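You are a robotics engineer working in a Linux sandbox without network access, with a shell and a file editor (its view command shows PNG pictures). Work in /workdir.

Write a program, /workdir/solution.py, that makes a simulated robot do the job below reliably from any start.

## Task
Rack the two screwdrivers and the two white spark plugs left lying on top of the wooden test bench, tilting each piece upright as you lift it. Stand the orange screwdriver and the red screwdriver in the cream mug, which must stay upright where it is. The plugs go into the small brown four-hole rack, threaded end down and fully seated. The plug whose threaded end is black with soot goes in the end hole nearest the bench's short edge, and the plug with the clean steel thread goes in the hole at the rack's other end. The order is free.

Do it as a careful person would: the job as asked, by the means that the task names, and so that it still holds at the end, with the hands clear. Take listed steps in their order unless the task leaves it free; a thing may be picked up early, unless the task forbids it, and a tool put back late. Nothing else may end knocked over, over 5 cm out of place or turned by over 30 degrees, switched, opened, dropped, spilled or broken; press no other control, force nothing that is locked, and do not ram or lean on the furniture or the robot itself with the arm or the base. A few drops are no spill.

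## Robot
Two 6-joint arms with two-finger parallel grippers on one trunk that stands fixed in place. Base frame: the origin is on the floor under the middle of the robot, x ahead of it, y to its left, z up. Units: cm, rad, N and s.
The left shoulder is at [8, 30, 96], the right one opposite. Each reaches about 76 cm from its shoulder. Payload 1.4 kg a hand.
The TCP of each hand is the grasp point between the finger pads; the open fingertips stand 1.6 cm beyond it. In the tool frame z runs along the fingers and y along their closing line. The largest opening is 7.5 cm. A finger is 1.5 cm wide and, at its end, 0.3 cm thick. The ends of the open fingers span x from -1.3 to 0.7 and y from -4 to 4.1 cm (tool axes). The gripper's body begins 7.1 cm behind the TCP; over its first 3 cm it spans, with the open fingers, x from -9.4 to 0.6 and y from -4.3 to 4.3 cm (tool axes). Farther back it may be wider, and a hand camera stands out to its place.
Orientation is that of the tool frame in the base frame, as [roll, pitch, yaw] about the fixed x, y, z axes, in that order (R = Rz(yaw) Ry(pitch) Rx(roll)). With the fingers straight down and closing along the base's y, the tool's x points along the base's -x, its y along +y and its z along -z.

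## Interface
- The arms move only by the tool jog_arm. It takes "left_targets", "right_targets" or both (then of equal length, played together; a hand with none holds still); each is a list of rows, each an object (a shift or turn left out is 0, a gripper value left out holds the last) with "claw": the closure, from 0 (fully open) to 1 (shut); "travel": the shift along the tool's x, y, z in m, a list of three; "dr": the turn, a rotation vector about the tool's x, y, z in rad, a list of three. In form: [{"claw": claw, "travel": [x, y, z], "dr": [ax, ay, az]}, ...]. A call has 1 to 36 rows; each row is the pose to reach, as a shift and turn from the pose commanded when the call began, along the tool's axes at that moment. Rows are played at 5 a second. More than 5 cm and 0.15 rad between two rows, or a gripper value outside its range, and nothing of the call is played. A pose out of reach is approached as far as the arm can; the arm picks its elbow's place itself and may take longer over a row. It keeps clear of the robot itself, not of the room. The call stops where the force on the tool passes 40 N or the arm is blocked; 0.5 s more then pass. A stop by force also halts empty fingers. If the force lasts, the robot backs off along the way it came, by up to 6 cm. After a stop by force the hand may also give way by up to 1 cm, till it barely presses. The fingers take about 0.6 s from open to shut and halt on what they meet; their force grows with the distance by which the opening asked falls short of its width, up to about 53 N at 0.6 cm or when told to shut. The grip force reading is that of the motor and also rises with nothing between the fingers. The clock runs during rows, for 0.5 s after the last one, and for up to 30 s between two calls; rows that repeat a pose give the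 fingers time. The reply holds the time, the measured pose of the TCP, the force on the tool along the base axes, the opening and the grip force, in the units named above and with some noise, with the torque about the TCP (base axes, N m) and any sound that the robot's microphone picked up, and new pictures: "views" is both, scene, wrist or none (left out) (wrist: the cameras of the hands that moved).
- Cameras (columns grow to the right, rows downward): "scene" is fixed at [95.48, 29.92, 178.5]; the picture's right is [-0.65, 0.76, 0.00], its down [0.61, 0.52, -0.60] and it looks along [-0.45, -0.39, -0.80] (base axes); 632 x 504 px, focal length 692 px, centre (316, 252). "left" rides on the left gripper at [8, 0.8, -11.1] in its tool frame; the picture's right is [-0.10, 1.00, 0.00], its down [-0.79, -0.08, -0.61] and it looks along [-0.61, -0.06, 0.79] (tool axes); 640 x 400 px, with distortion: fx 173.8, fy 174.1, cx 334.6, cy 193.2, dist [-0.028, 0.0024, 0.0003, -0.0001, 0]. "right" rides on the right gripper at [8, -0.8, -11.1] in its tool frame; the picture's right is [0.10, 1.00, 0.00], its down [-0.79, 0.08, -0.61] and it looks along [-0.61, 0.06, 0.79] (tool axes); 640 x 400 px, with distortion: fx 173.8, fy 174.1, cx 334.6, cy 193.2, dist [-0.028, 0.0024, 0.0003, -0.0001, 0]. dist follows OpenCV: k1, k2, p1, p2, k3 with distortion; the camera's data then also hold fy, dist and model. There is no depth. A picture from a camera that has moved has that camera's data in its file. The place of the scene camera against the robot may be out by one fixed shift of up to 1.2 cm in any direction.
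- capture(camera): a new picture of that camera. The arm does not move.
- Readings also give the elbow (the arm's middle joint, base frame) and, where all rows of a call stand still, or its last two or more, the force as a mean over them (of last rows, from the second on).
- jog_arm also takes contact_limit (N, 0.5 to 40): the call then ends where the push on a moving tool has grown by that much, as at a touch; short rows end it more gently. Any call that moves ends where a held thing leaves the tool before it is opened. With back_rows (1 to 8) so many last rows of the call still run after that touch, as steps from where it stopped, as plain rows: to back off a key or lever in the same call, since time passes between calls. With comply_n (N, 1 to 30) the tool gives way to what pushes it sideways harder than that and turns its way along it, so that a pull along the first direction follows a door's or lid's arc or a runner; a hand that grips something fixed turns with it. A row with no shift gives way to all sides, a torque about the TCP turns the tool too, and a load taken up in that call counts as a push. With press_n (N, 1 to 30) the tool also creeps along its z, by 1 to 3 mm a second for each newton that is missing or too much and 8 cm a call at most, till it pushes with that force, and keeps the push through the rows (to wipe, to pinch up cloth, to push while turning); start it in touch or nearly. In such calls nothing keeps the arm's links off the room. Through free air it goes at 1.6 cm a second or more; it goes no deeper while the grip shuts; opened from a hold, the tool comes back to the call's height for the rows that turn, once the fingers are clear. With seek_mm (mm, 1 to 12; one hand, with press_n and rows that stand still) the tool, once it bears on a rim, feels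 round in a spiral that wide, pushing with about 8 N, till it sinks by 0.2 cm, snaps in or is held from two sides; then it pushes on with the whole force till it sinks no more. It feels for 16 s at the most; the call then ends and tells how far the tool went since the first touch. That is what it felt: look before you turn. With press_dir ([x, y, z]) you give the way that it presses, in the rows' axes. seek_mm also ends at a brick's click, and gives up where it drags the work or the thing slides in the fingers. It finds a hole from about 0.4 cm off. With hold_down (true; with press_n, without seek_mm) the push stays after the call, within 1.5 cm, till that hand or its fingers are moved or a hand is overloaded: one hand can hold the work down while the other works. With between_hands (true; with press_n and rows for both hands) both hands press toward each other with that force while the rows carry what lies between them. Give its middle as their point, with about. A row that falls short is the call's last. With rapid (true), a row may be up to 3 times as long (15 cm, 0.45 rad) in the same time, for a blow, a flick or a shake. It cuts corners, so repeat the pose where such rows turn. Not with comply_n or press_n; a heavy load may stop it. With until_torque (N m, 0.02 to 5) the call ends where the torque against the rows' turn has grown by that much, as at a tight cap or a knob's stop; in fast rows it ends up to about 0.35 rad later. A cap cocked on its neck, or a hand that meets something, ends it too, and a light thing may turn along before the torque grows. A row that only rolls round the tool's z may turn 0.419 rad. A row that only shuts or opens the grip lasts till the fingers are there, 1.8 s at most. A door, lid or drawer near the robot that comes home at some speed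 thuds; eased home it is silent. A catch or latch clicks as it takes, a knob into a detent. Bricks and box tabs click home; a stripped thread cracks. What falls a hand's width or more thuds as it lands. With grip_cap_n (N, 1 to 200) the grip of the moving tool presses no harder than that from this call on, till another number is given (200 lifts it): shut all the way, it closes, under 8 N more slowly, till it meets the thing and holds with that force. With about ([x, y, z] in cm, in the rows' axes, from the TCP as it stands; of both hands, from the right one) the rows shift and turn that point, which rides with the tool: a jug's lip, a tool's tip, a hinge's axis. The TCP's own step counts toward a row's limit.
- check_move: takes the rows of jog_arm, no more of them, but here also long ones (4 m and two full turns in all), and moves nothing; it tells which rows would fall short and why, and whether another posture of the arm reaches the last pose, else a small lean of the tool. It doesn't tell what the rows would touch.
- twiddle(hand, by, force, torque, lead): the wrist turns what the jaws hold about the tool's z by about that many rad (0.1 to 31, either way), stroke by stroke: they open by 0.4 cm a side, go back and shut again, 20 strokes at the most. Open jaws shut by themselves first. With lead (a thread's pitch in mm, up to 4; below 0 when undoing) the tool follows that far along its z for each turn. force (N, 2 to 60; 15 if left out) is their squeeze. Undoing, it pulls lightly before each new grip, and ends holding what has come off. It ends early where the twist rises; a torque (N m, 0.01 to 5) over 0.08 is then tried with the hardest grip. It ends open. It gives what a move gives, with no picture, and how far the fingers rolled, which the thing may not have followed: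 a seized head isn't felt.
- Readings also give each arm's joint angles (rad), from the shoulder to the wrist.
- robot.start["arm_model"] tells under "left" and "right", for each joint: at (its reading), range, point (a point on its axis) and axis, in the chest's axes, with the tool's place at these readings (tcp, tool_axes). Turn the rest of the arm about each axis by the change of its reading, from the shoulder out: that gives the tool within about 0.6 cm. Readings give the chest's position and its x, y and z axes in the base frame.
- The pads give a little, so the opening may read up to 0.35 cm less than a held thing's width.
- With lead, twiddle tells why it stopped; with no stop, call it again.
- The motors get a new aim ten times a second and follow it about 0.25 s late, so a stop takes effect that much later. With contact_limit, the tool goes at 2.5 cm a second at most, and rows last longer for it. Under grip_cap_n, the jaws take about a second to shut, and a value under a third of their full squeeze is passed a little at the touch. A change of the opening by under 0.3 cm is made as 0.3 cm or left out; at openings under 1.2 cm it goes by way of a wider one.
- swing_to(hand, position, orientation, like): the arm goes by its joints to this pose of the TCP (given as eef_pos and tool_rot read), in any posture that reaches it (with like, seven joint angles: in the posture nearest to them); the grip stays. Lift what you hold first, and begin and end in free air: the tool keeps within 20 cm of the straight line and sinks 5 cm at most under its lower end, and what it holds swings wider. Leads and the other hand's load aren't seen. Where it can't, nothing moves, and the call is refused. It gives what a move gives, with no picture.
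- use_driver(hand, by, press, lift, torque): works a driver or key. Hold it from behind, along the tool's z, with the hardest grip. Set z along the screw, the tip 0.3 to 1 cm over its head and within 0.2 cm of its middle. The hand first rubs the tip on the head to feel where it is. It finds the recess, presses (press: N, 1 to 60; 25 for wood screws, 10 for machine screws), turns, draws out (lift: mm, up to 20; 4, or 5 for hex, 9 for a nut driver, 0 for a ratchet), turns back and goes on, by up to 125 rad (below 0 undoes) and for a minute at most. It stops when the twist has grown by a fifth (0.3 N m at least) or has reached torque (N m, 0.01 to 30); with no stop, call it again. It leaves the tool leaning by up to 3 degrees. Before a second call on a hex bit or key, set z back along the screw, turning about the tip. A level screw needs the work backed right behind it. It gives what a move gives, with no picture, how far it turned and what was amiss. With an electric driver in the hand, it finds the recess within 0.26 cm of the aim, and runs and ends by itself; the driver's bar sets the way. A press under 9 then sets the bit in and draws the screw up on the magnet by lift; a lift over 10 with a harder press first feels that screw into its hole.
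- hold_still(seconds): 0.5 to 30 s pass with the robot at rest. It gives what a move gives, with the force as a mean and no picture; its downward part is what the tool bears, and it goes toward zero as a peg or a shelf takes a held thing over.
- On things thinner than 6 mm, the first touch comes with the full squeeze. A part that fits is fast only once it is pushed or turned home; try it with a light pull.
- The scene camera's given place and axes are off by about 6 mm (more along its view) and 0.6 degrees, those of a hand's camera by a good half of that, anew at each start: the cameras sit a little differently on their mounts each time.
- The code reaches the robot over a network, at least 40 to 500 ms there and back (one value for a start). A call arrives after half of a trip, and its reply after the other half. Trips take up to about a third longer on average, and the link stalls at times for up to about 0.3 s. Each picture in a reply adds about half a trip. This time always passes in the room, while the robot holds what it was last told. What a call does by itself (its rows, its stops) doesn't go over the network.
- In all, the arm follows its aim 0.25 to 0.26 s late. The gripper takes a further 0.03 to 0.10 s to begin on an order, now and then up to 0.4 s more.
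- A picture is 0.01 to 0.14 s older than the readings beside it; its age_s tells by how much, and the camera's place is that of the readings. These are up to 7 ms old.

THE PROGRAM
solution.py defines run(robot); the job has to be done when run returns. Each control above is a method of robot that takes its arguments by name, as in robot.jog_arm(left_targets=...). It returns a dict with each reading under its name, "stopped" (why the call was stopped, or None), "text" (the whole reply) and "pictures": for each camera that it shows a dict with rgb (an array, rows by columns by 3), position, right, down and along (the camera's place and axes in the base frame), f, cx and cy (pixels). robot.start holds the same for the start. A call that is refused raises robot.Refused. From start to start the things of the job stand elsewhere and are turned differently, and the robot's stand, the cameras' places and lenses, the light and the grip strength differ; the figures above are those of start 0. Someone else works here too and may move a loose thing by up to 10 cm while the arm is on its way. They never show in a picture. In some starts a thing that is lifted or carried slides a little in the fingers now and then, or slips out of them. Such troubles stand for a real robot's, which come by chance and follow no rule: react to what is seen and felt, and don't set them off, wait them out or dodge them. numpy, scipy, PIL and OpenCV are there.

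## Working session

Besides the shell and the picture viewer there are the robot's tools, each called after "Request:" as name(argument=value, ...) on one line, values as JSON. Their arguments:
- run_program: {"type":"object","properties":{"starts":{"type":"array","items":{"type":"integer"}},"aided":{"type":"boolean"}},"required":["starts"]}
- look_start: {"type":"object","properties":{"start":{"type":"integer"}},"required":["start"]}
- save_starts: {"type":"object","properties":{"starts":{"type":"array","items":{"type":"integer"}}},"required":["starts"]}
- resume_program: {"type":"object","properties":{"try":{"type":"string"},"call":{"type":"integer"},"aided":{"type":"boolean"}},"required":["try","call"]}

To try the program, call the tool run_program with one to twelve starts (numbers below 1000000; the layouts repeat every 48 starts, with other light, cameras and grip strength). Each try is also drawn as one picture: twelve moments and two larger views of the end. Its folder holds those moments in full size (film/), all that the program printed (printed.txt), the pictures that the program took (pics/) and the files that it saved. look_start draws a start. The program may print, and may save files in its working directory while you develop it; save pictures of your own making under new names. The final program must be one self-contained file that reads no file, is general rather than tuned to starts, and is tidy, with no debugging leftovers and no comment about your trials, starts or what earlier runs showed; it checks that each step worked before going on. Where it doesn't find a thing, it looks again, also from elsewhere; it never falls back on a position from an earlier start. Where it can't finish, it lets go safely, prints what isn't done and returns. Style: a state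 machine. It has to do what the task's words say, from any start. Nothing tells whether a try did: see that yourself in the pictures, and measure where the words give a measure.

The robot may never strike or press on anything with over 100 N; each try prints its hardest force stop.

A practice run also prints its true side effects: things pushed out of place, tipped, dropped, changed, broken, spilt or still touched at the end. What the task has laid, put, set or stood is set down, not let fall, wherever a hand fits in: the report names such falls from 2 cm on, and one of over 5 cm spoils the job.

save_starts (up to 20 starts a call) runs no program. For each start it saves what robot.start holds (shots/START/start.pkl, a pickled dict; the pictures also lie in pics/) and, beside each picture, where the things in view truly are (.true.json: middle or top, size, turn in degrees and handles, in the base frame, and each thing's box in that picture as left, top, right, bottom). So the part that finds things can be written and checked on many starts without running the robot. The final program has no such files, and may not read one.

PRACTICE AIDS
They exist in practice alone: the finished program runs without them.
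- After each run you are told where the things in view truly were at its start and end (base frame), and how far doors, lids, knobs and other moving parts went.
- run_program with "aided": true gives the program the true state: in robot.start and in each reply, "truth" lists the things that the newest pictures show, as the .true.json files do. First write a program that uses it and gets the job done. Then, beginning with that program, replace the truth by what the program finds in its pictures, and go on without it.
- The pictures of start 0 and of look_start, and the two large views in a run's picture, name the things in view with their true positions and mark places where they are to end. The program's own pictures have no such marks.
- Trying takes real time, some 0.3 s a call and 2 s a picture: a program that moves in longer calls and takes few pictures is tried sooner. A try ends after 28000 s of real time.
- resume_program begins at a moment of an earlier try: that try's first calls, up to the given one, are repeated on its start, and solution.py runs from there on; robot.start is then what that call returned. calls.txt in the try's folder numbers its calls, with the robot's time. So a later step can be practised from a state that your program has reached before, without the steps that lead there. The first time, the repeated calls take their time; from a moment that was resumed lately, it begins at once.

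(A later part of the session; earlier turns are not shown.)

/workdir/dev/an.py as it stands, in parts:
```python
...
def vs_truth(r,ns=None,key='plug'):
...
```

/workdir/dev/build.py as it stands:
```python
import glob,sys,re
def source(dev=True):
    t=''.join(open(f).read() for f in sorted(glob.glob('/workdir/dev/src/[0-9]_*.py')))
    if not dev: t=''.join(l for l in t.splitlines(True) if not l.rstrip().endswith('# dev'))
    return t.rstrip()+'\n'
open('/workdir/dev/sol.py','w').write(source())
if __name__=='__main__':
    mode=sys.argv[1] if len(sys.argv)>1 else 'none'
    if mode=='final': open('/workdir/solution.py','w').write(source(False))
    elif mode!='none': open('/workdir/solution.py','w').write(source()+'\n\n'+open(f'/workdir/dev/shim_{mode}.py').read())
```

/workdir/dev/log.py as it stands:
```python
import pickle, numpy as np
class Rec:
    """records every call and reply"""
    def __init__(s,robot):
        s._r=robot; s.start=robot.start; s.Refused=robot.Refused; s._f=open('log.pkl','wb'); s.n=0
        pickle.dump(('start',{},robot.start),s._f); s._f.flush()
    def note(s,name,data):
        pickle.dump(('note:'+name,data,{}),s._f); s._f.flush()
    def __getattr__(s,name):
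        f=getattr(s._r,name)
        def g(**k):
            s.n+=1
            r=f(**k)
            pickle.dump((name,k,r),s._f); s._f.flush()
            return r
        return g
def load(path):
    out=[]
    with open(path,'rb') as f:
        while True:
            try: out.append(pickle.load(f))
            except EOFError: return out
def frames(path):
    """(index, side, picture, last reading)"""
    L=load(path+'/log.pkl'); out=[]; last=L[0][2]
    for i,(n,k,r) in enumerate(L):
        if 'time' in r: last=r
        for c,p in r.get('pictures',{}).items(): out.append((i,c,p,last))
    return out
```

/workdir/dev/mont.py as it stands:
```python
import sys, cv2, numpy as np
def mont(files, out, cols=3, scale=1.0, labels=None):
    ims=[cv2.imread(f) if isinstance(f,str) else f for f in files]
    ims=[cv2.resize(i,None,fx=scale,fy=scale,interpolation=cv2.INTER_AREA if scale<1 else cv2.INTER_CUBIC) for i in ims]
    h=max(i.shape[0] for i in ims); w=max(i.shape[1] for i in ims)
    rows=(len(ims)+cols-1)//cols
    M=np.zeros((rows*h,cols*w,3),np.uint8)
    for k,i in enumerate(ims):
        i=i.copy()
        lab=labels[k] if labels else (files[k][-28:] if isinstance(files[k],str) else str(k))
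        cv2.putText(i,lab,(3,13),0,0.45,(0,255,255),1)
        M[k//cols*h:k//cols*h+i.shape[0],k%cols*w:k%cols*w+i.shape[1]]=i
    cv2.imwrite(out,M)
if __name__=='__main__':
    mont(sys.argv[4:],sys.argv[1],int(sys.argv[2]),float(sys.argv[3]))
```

View /workdir/dev/m1.png

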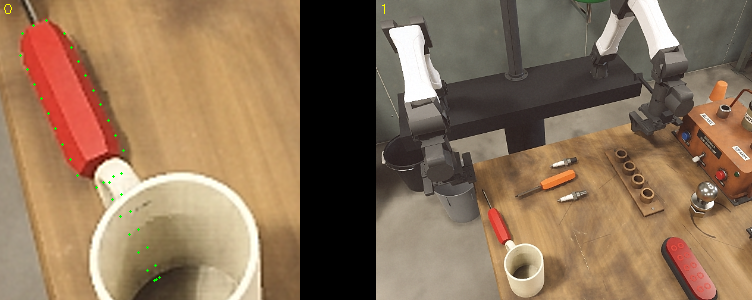

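```bash
cd /workdir/dev; for s in 1 2 3 4; do echo "== $s"; grep -E "^[0-9]+ (grasp|width|setdown|short|off|STATE (recover|search))" ../runs/007_start$s/notes.txt | cut -c1-100 | awk '{printf "%s%s",($2=="grasp"?"\n":" | "),$0}' | sed 's/ screwdriver//; s/ plug//; s/  */ /g'; echo; done
```

```text
== 1

29 grasp orange right 9.03 [0.81 0. 0.59] [-0.44 -0. 10.67] 5.20 | 38 width 2.90 | 41 setdown False 9.04 [39.5 -4.11 87.4 ] [ 0.5 -0.87 0. ] | 43 off [ 0.22 -0.06 1.96] | 45 off [ 0.1 -0.19 -0.04] | 47 short [0.11 0.13 0.08]
54 grasp orange right 0.01 [0.99 0. 0.14] [-0.5 0. 13.06] 5.20 | 61 width 2.90 | 64 setdown True 0.02 [76.09 -8.42 87.3 ] [ 0.03 -0.15 0.99] | 66 off [-0.04 0.15 3.28] | 69 off [ 0.05 -0.01 0.36] | 71 short [-0.12 0.09 0.22]
78 grasp red right 9.41 [ 0.81 -0. 0.59] [-0.44 -0. 10.67] 5.20 | 87 width 2.90 | 90 setdown False 9.41 [ 46.11 -23.59 87.4 ] [-0.26 0.97 0. ] | 92 off [-0.01 -0.14 2.01] | 94 off [-0.1 -0.07 0.09] | 96 short [0.21 0.05 0.06]
103 grasp red right 0.41 [ 1. 0. -0.03] [-0.48 0. 13.24] 5.20 | 110 width 2.92 | 113 setdown True 0.41 [75.9 -8.08 87.3 ] [-0.12 0.1 0.99] | 116 off [-0.15 -0.14 3.1 ] | 118 off [ 0.05 -0.08 0.14] | 120 short [0.08 0.51 0.27]
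127 grasp clean right 14.25 [ 0.78 0.22 -0.59] [-1.11 -0.32 4.33] 3.00 | 136 width 1.96 | 139 setdown False 9.41 [47.33 10.5 87.14] [-0.87 -0.5 0. ] | 141 off [0.08 0.08 2.94] | 143 off [-0.03 0.05 -0.16] | 145 short [-0.05 -0.04 0. ]
152 grasp clean left 0.00 [ 0.81 -0. -0.59] [-0.88 -0. 6.05] 3.80 | 161 width 1.20 | 164 setdown True 0.00 [64.88 17.25 87.2 ] [0. 0. 1.] | 167 off [ 0.22 -0.51 3.26] | 171 off [ 0.02 -0.04 -0.21] | 173 short [ 0.02 -0. 0.08]
180 grasp sooty right 9.00 [ 0.91 -0. -0.41] [-0.77 0. 4.18] 3.80 | 187 width 2.24 | 190 setdown False 9.00 [ 51.54 -18.04 87.14] [-0.71 0.71 0. ] | 192 off [0.38 0.25 2.19] | 194 off [-0.08 0.01 -0.11] | 196 short [ 0.04 -0.14 0.16]
203 grasp sooty right 0.00 [ 0.9 -0. -0.44] [-0.9 0. 5.87] 3.80 | 212 width 1.18 | 215 setdown True 0.00 [49.94 17.26 87.2 ] [0. 0. 1.] | 217 off [0.33 0.17 3.14] | 222 off [ 0.09 -0.04 0.06] | 224 short [0.28 0.22 0.4 ] | 226 off [ 0.1 0.01 -0.28] | 228 short [0.11 0. 0.33] | 230 off [ 0.02 -0.07 -0.67] | 232 off [0.09 0. 0.09] | 234 short [ 0.05 -0.03 0.44] | 235 setdown False 9.00 [45.5 -4.5 87.14] [-0. -1. 0.] | 238 off [0.42 0.12 2.69] | 240 off [0.01 0.05 0.08] | 242 short [-0.07 0.01 -0.01]
249 grasp sooty right 0.00 [ 0.9 0. -0.44] [-0.9 0. 5.87] 3.80 | 256 width 1.16 | 259 setdown True 0.00 [50.1 17.3 87.2] [0. 0. 1.] | 262 off [0.19 0.22 3.87] | 267 off [ 0.04 -0.09 -0.28] | 269 short [0.15 0.08 0.19]
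== 2

29 grasp red right 3.93 [0.95 0.27 0.14] [-1.08 -0.31 13.06] 4.30 | 37 width 2.76 | 40 setdown True 0.00 [ 74.94 -14.53 87.3 ] [0.08 0.14 0.99] | 42 off [-0.24 -0.16 3.81] | 44 off [-0.07 -0.11 -0.14] | 46 short [-0.11 -0.21 -0.08]
53 grasp orange right 11.47 [ 0.81 -0. 0.59] [-0.44 0. 10.67] 5.20 | 60 width 2.90 | 63 setdown False 11.42 [42. -6.61 87.4 ] [ 0.5 -0.87 0. ] | 65 off [-0.14 0.17 1.9 ] | 67 off [-0.05 0.02 0.04] | 69 short [0.18 0.12 0.07]
76 grasp orange right 2.34 [ 1. -0. -0.03] [-0.48 0. 13.24] 5.20 | 83 width 2.90 | 86 setdown True 1.52 [ 74.44 -14.71 87.3 ] [-0.16 0. 0.99] | 89 off [-0.11 0.01 3.33] | 91 off [-0.16 -0.04 0.02] | 93 short [-0. 0.12 0.05]
100 grasp clean right 19.15 [ 0.74 0.33 -0.59] [-1.26 -0.56 4.33] 3.00 | 108 width 1.92 | 111 setdown False 10.36 [51.54 11.54 87.14] [-0.71 -0.71 0. ] | 113 off [-0.17 -0.22 2.42] | 115 off [0.18 0.22 0.45] | 117 short [0.01 0.03 0.2 ]
124 grasp clean left 1.86 [ 0.81 0. -0.59] [-0.88 0. 6.05] 3.00 | 132 width 1.16 | 134 STATE recover clean plug left
140 grasp clean left 5.05 [ 0.82 0.24 -0.52] [-1.29 -0.37 5.96] 3.00 | 147 width 1.10 | 150 setdown True 0.00 [69.67 17.28 87.2 ] [0. 0. 1.] | 153 off [0.51 0.15 3.96] | 158 off [-0.12 0.19 -0.33] | 162 off [0.03 0.15 0.12] | 166 off [0.07 0.12 0.07] | 168 short [0.02 0.07 0.09]
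175 grasp sooty right 9.00 [ 0.81 -0. -0.59] [-0.7 0. 4.33] 3.80 | 183 width 2.22 | 186 setdown False 9.00 [ 50.5 -12. 87.14] [-0. -1. 0.] | 188 off [ 0.11 -0.24 2.21] | 190 off [-0.07 -0.1 -0.34] | 192 short [-0.11 -0.08 -0.04]
199 grasp sooty right 0.00 [ 0.9 0. -0.44] [-0.9 0. 5.87] 3.80 | 208 width 1.16 | 211 setdown True 0.00 [54.68 17.38 87.2 ] [0. 0. 1.] | 214 off [-0.08 0.3 3.85] | 219 off [-0.12 0.11 -0.34] | 222 off [-0.08 0.1 -0.13] | 224 short [-0.02 0.22 0.6 ] | 226 off [-0.06 0.18 -0.44] | 229 off [-0.14 0.06 -0.06] | 233 off [-0.12 0.06 0.04] | 235 short [-0.11 0.05 0.27]
== 3

29 grasp orange right 9.02 [0.81 0. 0.59] [-0.44 0. 10.67] 5.20 | 38 width 2.90 | 41 setdown False 9.02 [ 45.5 -21.5 87.4] [0. 1. 0.] | 43 off [ 0.08 -0.09 1.91] | 45 off [-0.01 -0.1 -0.04] | 47 short [ 0.06 -0.11 0.09]
54 grasp orange right 0.02 [0.99 0. 0.14] [-0.5 0. 13.06] 5.20 | 61 width 2.90 | 64 setdown True 0.01 [65.93 8.17 87.3 ] [ 0.12 -0.1 0.99] | 67 off [-0.09 -0.3 2.71] | 69 off [ 0.11 0.06 -0.01] | 71 short [ 0.07 -0.07 0.22]
78 grasp red right 12.27 [ 0.91 -0. -0.41] [-0.51 0. 12.18] 5.20 | 86 width 2.90 | 89 setdown False 12.28 [ 53.99 -17.99 87.4 ] [-0.71 0.71 0. ] | 91 off [ 0.09 -0.13 2.01] | 93 off [ 0.08 -0.12 0.23] | 95 short [0.11 0. 0.08]
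102 grasp red right 3.14 [ 0.98 0. -0.21] [-0.57 0. 11.91] 5.20 | 110 width 2.90 | 113 setdown True 3.14 [65.56 8.39 87.3 ] [-0.15 0.05 0.99] | 116 off [-0.16 -0.25 2.97] | 118 off [-0.05 -0.07 -0.03] | 120 short [-0.12 0.03 0.05]
127 grasp clean right 13.82 [ 0.78 0.22 -0.59] [-1.11 -0.32 4.33] 3.00 | 134 width 1.95 | 137 setdown False 9.00 [47.83 -8.21 87.14] [-0.97 -0.26 0. ] | 139 off [0.06 0.1 2.22] | 141 off [-0.02 -0.02 -0.08] | 143 short [0.04 0.04 0.01]
150 grasp clean left 0.00 [ 0.81 -0. -0.59] [-0.88 0. 6.05] 3.80 | 159 width 1.20 | 162 setdown True 0.00 [63.54 17.65 87.2 ] [0. 0. 1.] | 165 off [0.15 0.13 3.5 ] | 168 off [0.21 0.21 0.08] | 173 off [-0.02 0.04 -0.01] | 175 short [ 0.05 0. -0.23]
183 grasp sooty right 9.00 [ 0.91 -0. -0.41] [-0.77 0. 4.18] 3.80 | 190 width 2.25 | 193 setdown False 9.00 [46.71 -7.17 87.14] [ 0.26 -0.97 0. ] | 195 off [ 0.35 -0.3 2.12] | 197 off [ 0.05 -0.07 0.34] | 199 short [ 0.05 -0.05 0.03]
206 grasp sooty right 0.00 [ 0.9 0. -0.44] [-0.9 0. 5.87] 3.80 | 213 width 1.18 | 215 STATE recover sooty plug right
220 grasp clean left 0.00 [ 0.78 -0.45 -0.44] [-0.55 0.32 5.87] 3.80
223 grasp sooty right 0.00 [ 0.9 0. -0.44] [-0.84 -0. 5.87] 3.80 | 232 width 1.15 | 235 setdown True 0.00 [48.53 17.48 87.2 ] [0. 0. 1.] | 237 off [-0.05 0.35 3.21] | 242 off [-0.15 0.07 -0.05] | 244 off [-0.04 0.05 -0.06] | 246 short [-0.05 0.07 0.46] | 248 off [-0.06 0. -0.76] | 251 off [0.05 0.02 0.1 ] | 253 short [0.95 0.68 2.46] | 255 off [0.01 0.03 0.15] | 257 short [-0.01 -0. 0.07]
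== 4

29 grasp orange right 5.91 [0.95 0.27 0.14] [-1.08 -0.31 11.56] 4.30 | 36 width 2.54 | 39 setdown True 0.17 [72.93 -5.69 87.3 ] [0.12 0.1 0.99] | 41 off [-0.12 -0.01 3.57] | 43 off [-0.02 -0.01 0.06] | 45 short [0.08 0.12 0.13]
52 grasp red right 10.26 [ 0.91 0. -0.41] [-0.51 0. 12.18] 5.20 | 60 width 2.90 | 63 setdown False 10.29 [50.5 -7.5 87.4] [-0. -1. 0.] | 65 off [ 0.32 -0.13 2.45] | 67 off [-0.08 -0.06 -0.04] | 69 short [ 0.21 -0.01 0.2 ]
76 grasp red right 0.98 [ 0.98 -0. -0.21] [-0.57 -0. 11.91] 5.20 | 83 width 2.90 | 86 setdown True 0.98 [72.59 -5.98 87.3 ] [-0.12 -0.1 0.99] | 89 off [-0.17 -0.23 3.17] | 91 off [ 0.03 -0.06 -0.13] | 93 short [ 0.11 -0.37 0.01]
100 grasp clean right 12.10 [ 0.8 0.11 -0.59] [-0.98 -0.14 4.33] 3.80 | 110 width 2.19 | 113 setdown False 9.39 [47.33 5.5 87.14] [-0.87 -0.5 0. ] | 115 off [0.08 0.2 2.42] | 117 off [ 0.01 -0.02 -0.01] | 119 short [-0.06 -0.01 0.17]
126 grasp clean left 0.00 [ 0.9 -0. -0.44] [-0.9 0. 5.87] 3.80 | 134 width 1.18 | 137 setdown True 0.00 [64.94 11.94 87.2 ] [0. 0. 1.] | 140 off [ 0.04 -0.49 3.3 ] | 143 off [0.03 0.02 0.03] | 145 short [ 0.1 -0.13 0.11]
153 grasp sooty right 3.03 [ 0.81 -0. -0.59] [-0.88 0. 6.05] 3.80 | 160 width 1.18 | 163 setdown True 0.00 [49.98 12.01 87.2 ] [0. 0. 1.] | 166 off [0.02 0.19 2.86] | 168 off [-0.08 0.07 0.05] | 170 short [ 0.03 0.15 -0.26]
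```

```bash
cd /workdir/dev; python - <<'E'
from an import *
for r in ('007_start1','007_start3'): vs_truth(r)
E
```

```text
137 clean  mine [57.45 -0.57 87.04] tilt 90 | true-mine [-0.45 -0.43  0.26] tilt 90 size [2.4, 2.0, 8.2] [86.0, 88.6]
139 clean  mine [56.49 -0.93 90.82] tilt 90 | true-mine [-0.49 -0.57  0.28] tilt 89 size [2.4, 2.0, 8.2] [89.8, 92.4]
141 clean  mine [43.87  8.53 94.39] tilt 93 | true-mine [-0.57 -0.43  0.21] tilt 92 size [2.4, 2.0, 8.2] [93.0, 96.3]
143 clean  mine [43.76  8.49 91.49] tilt 90 | true-mine [-0.56 -0.39  0.31] tilt 90 size [2.4, 2.0, 8.2] [90.3, 93.3]
145 clean  mine [43.73  8.41 87.16] tilt 90 | true-mine [-0.53 -0.41  0.24] tilt 90 size [2.4, 2.0, 8.2] [85.9, 88.9]
162 clean  mine [43.48  8.93 87.03] tilt 90 | true-mine [-0.48 -0.33 -0.03] tilt 90 size [2.4, 2.0, 8.2] [86.0, 88.1]
164 clean  mine [43.44  8.99 91.28] tilt 90 | true-mine [-0.54 -0.29  0.02] tilt 90 size [2.4, 2.0, 8.2] [90.2, 92.3]
167 clean  mine [64.84 16.81 98.42] tilt 4 | true-mine [-0.34 -0.21  0.18] tilt 3 size [2.4, 2.0, 8.2] [94.4, 102.8]
171 clean  mine [64.89 17.19 94.97] tilt 0 | true-mine [-0.29 -0.19  0.23] tilt 1 size [2.4, 2.0, 8.2] [91.0, 99.3]
173 clean  mine [64.89 17.23 91.36] tilt 0 | true-mine [-0.39 -0.23  0.24] tilt 1 size [2.4, 2.0, 8.2] [87.5, 95.7]
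188 sooty  mine [45.39  1.14 86.96] tilt 90 | true-mine [-0.39 -0.24  0.04] tilt 90 size [2.4, 2.0, 8.2] [86.0, 88.1]
190 sooty  mine [45.42  1.14 91.24] tilt 90 | true-mine [-0.32 -0.24  0.06] tilt 90 size [2.4, 2.0, 8.2] [90.3, 92.3]
192 sooty  mine [ 49.01 -14.89  93.77] tilt 91 | true-mine [-0.51 -0.11  0.13] tilt 91 size [2.4, 2.0, 8.2] [92.8, 95.1]
194 sooty  mine [ 48.55 -15.14  91.54] tilt 90 | true-mine [-0.45 -0.16  0.16] tilt 90 size [2.4, 2.0, 8.2] [90.6, 92.7]
196 sooty  mine [ 48.68 -15.27  87.3 ] tilt 90 | true-mine [-0.48 -0.13  0.1 ] tilt 90 size [2.4, 2.0, 8.2] [86.4, 88.5]
213 sooty  mine [ 48.74 -15.43  87.06] tilt 90 | true-mine [-0.54 -0.07 -0.06] tilt 90 size [2.4, 2.0, 8.2] [86.0, 88.0]
215 sooty  mine [ 48.73 -15.49  91.39] tilt 90 | true-mine [-0.53 -0.01  0.01] tilt 90 size [2.4, 2.0, 8.2] [90.3, 92.4]
217 sooty  mine [50.09 17.28 98.27] tilt 3 | true-mine [-0.19 -0.28  0.13] tilt 3 size [2.4, 2.0, 8.2] [94.2, 102.5]
222 sooty  mine [49.98 17.24 95.22] tilt 0 | true-mine [-0.28 -0.24  0.08] tilt 1 size [2.4, 2.0, 8.2] [91.2, 99.4]
224 sooty  mine [50.14 17.46 91.65] tilt 1 | true-mine [-0.24 -0.26  0.15] tilt 1 size [2.4, 2.0, 8.2] [87.7, 95.9]
226 sooty  mine [49.99 17.32 94.86] tilt 0 | true-mine [-0.29 -0.22  0.14] tilt 1 size [2.4, 2.0, 8.2] [90.9, 99.1]
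228 sooty  mine [49.98 17.27 91.57] tilt 0 | true-mine [-0.28 -0.17  0.13] tilt 1 size [2.4, 2.0, 8.2] [87.6, 95.9]
230 sooty  mine [49.91 17.22 94.49] tilt 1 | true-mine [-0.31 -0.22  0.11] tilt 1 size [2.4, 2.0, 8.2] [90.5, 98.7]
232 sooty  mine [49.94 17.27 95.21] tilt 0 | true-mine [-0.24 -0.27  0.19] tilt 1 size [2.4, 2.0, 8.2] [91.3, 99.5]
234 sooty  mine [49.89 17.22 91.67] tilt 0 | true-mine [-0.29 -0.22  0.13] tilt 1 size [2.4, 2.0, 8.2] [87.7, 95.9]
238 sooty  mine [45.92 -8.48 94.28] tilt 91 | true-mine [-0.32 -0.32 -0.08] tilt 91 size [2.4, 2.0, 8.2] [93.0, 95.3]
240 sooty  mine [45.53 -8.55 91.72] tilt 90 | true-mine [-0.43 -0.35 -0.02] tilt 90 size [2.4, 2.0, 8.2] [90.6, 92.7]
242 sooty  mine [45.44 -8.59 87.13] tilt 90 | true-mine [-0.34 -0.41 -0.03] tilt 90 size [2.4, 2.0, 8.2] [86.0, 88.1]
257 sooty  mine [45.43 -8.64 87.03] tilt 90 | true-mine [-0.33 -0.36 -0.03] tilt 90 size [2.4, 2.0, 8.2] [86.0, 88.0]
259 sooty  mine [45.36 -8.66 91.56] tilt 90 | true-mine [-0.36 -0.34 -0.06] tilt 90 size [2.4, 2.0, 8.2] [90.5, 92.6]
262 sooty  mine [49.95 17.32 98.77] tilt 3 | true-mine [-0.25 -0.22  0.03] tilt 3 size [2.4, 2.0, 8.2] [94.6, 103.0]
267 sooty  mine [49.94 17.19 94.64] tilt 0 | true-mine [-0.34 -0.19  0.06] tilt 0 size [2.4, 2.0, 8.2] [90.6, 98.8]
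269 sooty  mine [50.04 17.33 91.21] tilt 0 | true-mine [-0.34 -0.23  0.09] tilt 1 size [2.4, 2.0, 8.2] [87.2, 95.4]
135 clean  mine [56.45 -0.33 87.11] tilt 90 | true-mine [ 0.75 -0.57 -0.01] tilt 90 size [2.4, 2.0, 8.2] [85.8, 88.4]
137 clean  mine [55.08 -0.74 91.23] tilt 90 | true-mine [ 0.82 -0.56  0.07] tilt 90 size [2.4, 2.0, 8.2] [89.9, 92.6]
139 clean  mine [43.94 -9.18 93.65] tilt 93 | true-mine [ 0.76 -0.32  0.05] tilt 93 size [2.4, 2.0, 8.2] [91.9, 95.4]
141 clean  mine [43.84 -9.27 91.56] tilt 90 | true-mine [ 0.76 -0.33  0.04] tilt 90 size [2.4, 2.0, 8.2] [90.1, 93.1]
143 clean  mine [43.91 -9.23 87.15] tilt 90 | true-mine [ 0.79 -0.37  0.05] tilt 90 size [2.4, 2.0, 8.2] [85.7, 88.7]
160 clean  mine [44.28 -9.61 87.02] tilt 90 | true-mine [ 0.52 -0.39 -0.02] tilt 90 size [2.4, 2.0, 8.2] [85.5, 88.6]
162 clean  mine [44.21 -9.46 90.95] tilt 90 | true-mine [ 0.49 -0.44 -0.05] tilt 90 size [2.4, 2.0, 8.2] [89.4, 92.5]
165 clean  mine [63.46 17.8  98.62] tilt 3 | true-mine [ 0.94 -0.7   0.18] tilt 5 size [2.4, 2.0, 8.2] [94.6, 103.0]
168 clean  mine [63.69 17.75 95.17] tilt 0 | true-mine [ 1.01 -0.65  0.23] tilt 3 size [2.4, 2.0, 8.2] [91.2, 99.6]
173 clean  mine [63.46 17.64 95.09] tilt 0 | true-mine [ 1.04 -0.64  0.21] tilt 3 size [2.4, 2.0, 8.2] [91.2, 99.5]
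175 clean  mine [63.53 17.62 90.98] tilt 0 | true-mine [ 1.07 -0.72  0.32] tilt 3 size [2.4, 2.0, 8.2] [87.2, 95.5]
191 sooty  mine [44.25  1.48 87.05] tilt 90 | true-mine [ 0.85 -0.58 -0.05] tilt 90 size [2.4, 2.0, 8.2] [86.0, 88.1]
193 sooty  mine [44.1   1.47 91.47] tilt 90 | true-mine [ 0.8  -0.57 -0.07] tilt 90 size [2.4, 2.0, 8.2] [90.4, 92.5]
195 sooty  mine [ 48.08 -11.44  93.75] tilt 90 | true-mine [ 0.72 -0.56  0.05] tilt 87 size [2.4, 2.0, 8.2] [92.5, 95.0]
197 sooty  mine [ 47.81 -11.2   91.98] tilt 90 | true-mine [ 0.79 -0.6   0.02] tilt 87 size [2.4, 2.0, 8.2] [90.7, 93.3]
199 sooty  mine [ 47.81 -11.19  87.17] tilt 90 | true-mine [ 0.79 -0.61  0.03] tilt 87 size [2.4, 2.0, 8.2] [85.9, 88.6]
214 sooty  mine [ 47.84 -11.29  87.1 ] tilt 90 | true-mine [ 0.86 -0.51 -0.1 ] tilt 90 size [2.4, 2.0, 8.2] [86.0, 88.1]
233 sooty  mine [ 46.95 -12.61  87.15] tilt 90 | true-mine [ 0.75 -0.39 -0.15] tilt 90 size [2.4, 2.0, 8.2] [85.5, 88.6]
235 sooty  mine [ 46.82 -12.67  91.53] tilt 90 | true-mine [ 0.78 -0.33 -0.23] tilt 86 size [2.4, 2.0, 8.2] [89.5, 93.1]
237 sooty  mine [48.35 17.66 98.36] tilt 3 | true-mine [ 1.25 -0.36 -0.06] tilt 7 size [2.4, 2.0, 8.2] [94.0, 102.6]
242 sooty  mine [48.38 17.57 95.13] tilt 0 | true-mine [ 1.22 -0.37 -0.03] tilt 5 size [2.4, 2.0, 8.2] [90.9, 99.3]
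244 sooty  mine [48.5  17.52 95.11] tilt 0 | true-mine [ 1.1  -0.42 -0.01] tilt 5 size [2.4, 2.0, 8.2] [90.9, 99.3]
246 sooty  mine [48.46 17.53 91.73] tilt 0 | true-mine [ 1.24 -0.43 -0.03] tilt 5 size [2.4, 2.0, 8.2] [87.5, 95.9]
248 sooty  mine [48.46 17.52 94.41] tilt 0 | true-mine [ 1.24 -0.42 -0.01] tilt 4 size [2.4, 2.0, 8.2] [90.2, 98.6]
251 sooty  mine [48.55 17.5  95.24] tilt 0 | true-mine [ 1.15 -0.4  -0.04] tilt 5 size [2.4, 2.0, 8.2] [91.0, 99.4]
253 sooty  mine [49.24 17.97 93.69] tilt 4 | true-mine [ 1.16 -0.47  0.01] tilt 3 size [2.4, 2.0, 8.2] [89.5, 97.9]
255 sooty  mine [48.5  17.5  95.29] tilt 0 | true-mine [ 1.1  -0.4   0.01] tilt 1 size [2.4, 2.0, 8.2] [91.2, 99.4]
257 sooty  mine [48.48 17.46 91.31] tilt 0 | true-mine [ 1.12 -0.46 -0.01] tilt 1 size [2.4, 2.0, 8.2] [87.2, 95.4]
```

```bash
cd /workdir/dev; ls; wc -l src/*; cat build.py ed.py
```

```text
__pycache__
an.py
an1.py
an2.py
an3.py
build.py
cam.py
cams.pkl
col.py
disc.pkl
ed.py
fing.pkl
fing.py
fing2.py
fing3.py
fingm.pkl
geo.py
jerr.pkl
kin.py
log.py
m1.png
m2.png
m3.png
meas.pkl
mont.py
o1.txt
o2.txt
reg.py
shim_dev.py
sol.py
src
t_bench.py
t_cal.py
t_cal2.py
t_col.py
t_disc.py
t_find.py
t_lead.py
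t_lead2.py
t_plan.py
  177 src/1_geometry.py
  343 src/2_calibration.py
  293 src/3_find.py
  346 src/4_plan.py
   96 src/5_arm.py
  190 src/6_bench.py
  342 src/7_job.py
 1787 total
import glob,sys,re
def source(dev=True):
    t=''.join(open(f).read() for f in sorted(glob.glob('/workdir/dev/src/[0-9]_*.py')))
    if not dev: t=''.join(l for l in t.splitlines(True) if not l.rstrip().endswith('# dev'))
    return t.rstrip()+'\n'
open('/workdir/dev/sol.py','w').write(source())
if __name__=='__main__':
    mode=sys.argv[1] if len(sys.argv)>1 else 'none'
    if mode=='final': open('/workdir/solution.py','w').write(source(False))
    elif mode!='none': open('/workdir/solution.py','w').write(source()+'\n\n'+open(f'/workdir/dev/shim_{mode}.py').read())
def sub(p,a,b):
    import glob
    p=glob.glob('/workdir/dev/src/%s_*'%p)[0]; t=open(p).read(); assert t.count(a)==1,(p,a,t.count(a)); open(p,'w').write(t.replace(a,b))
```

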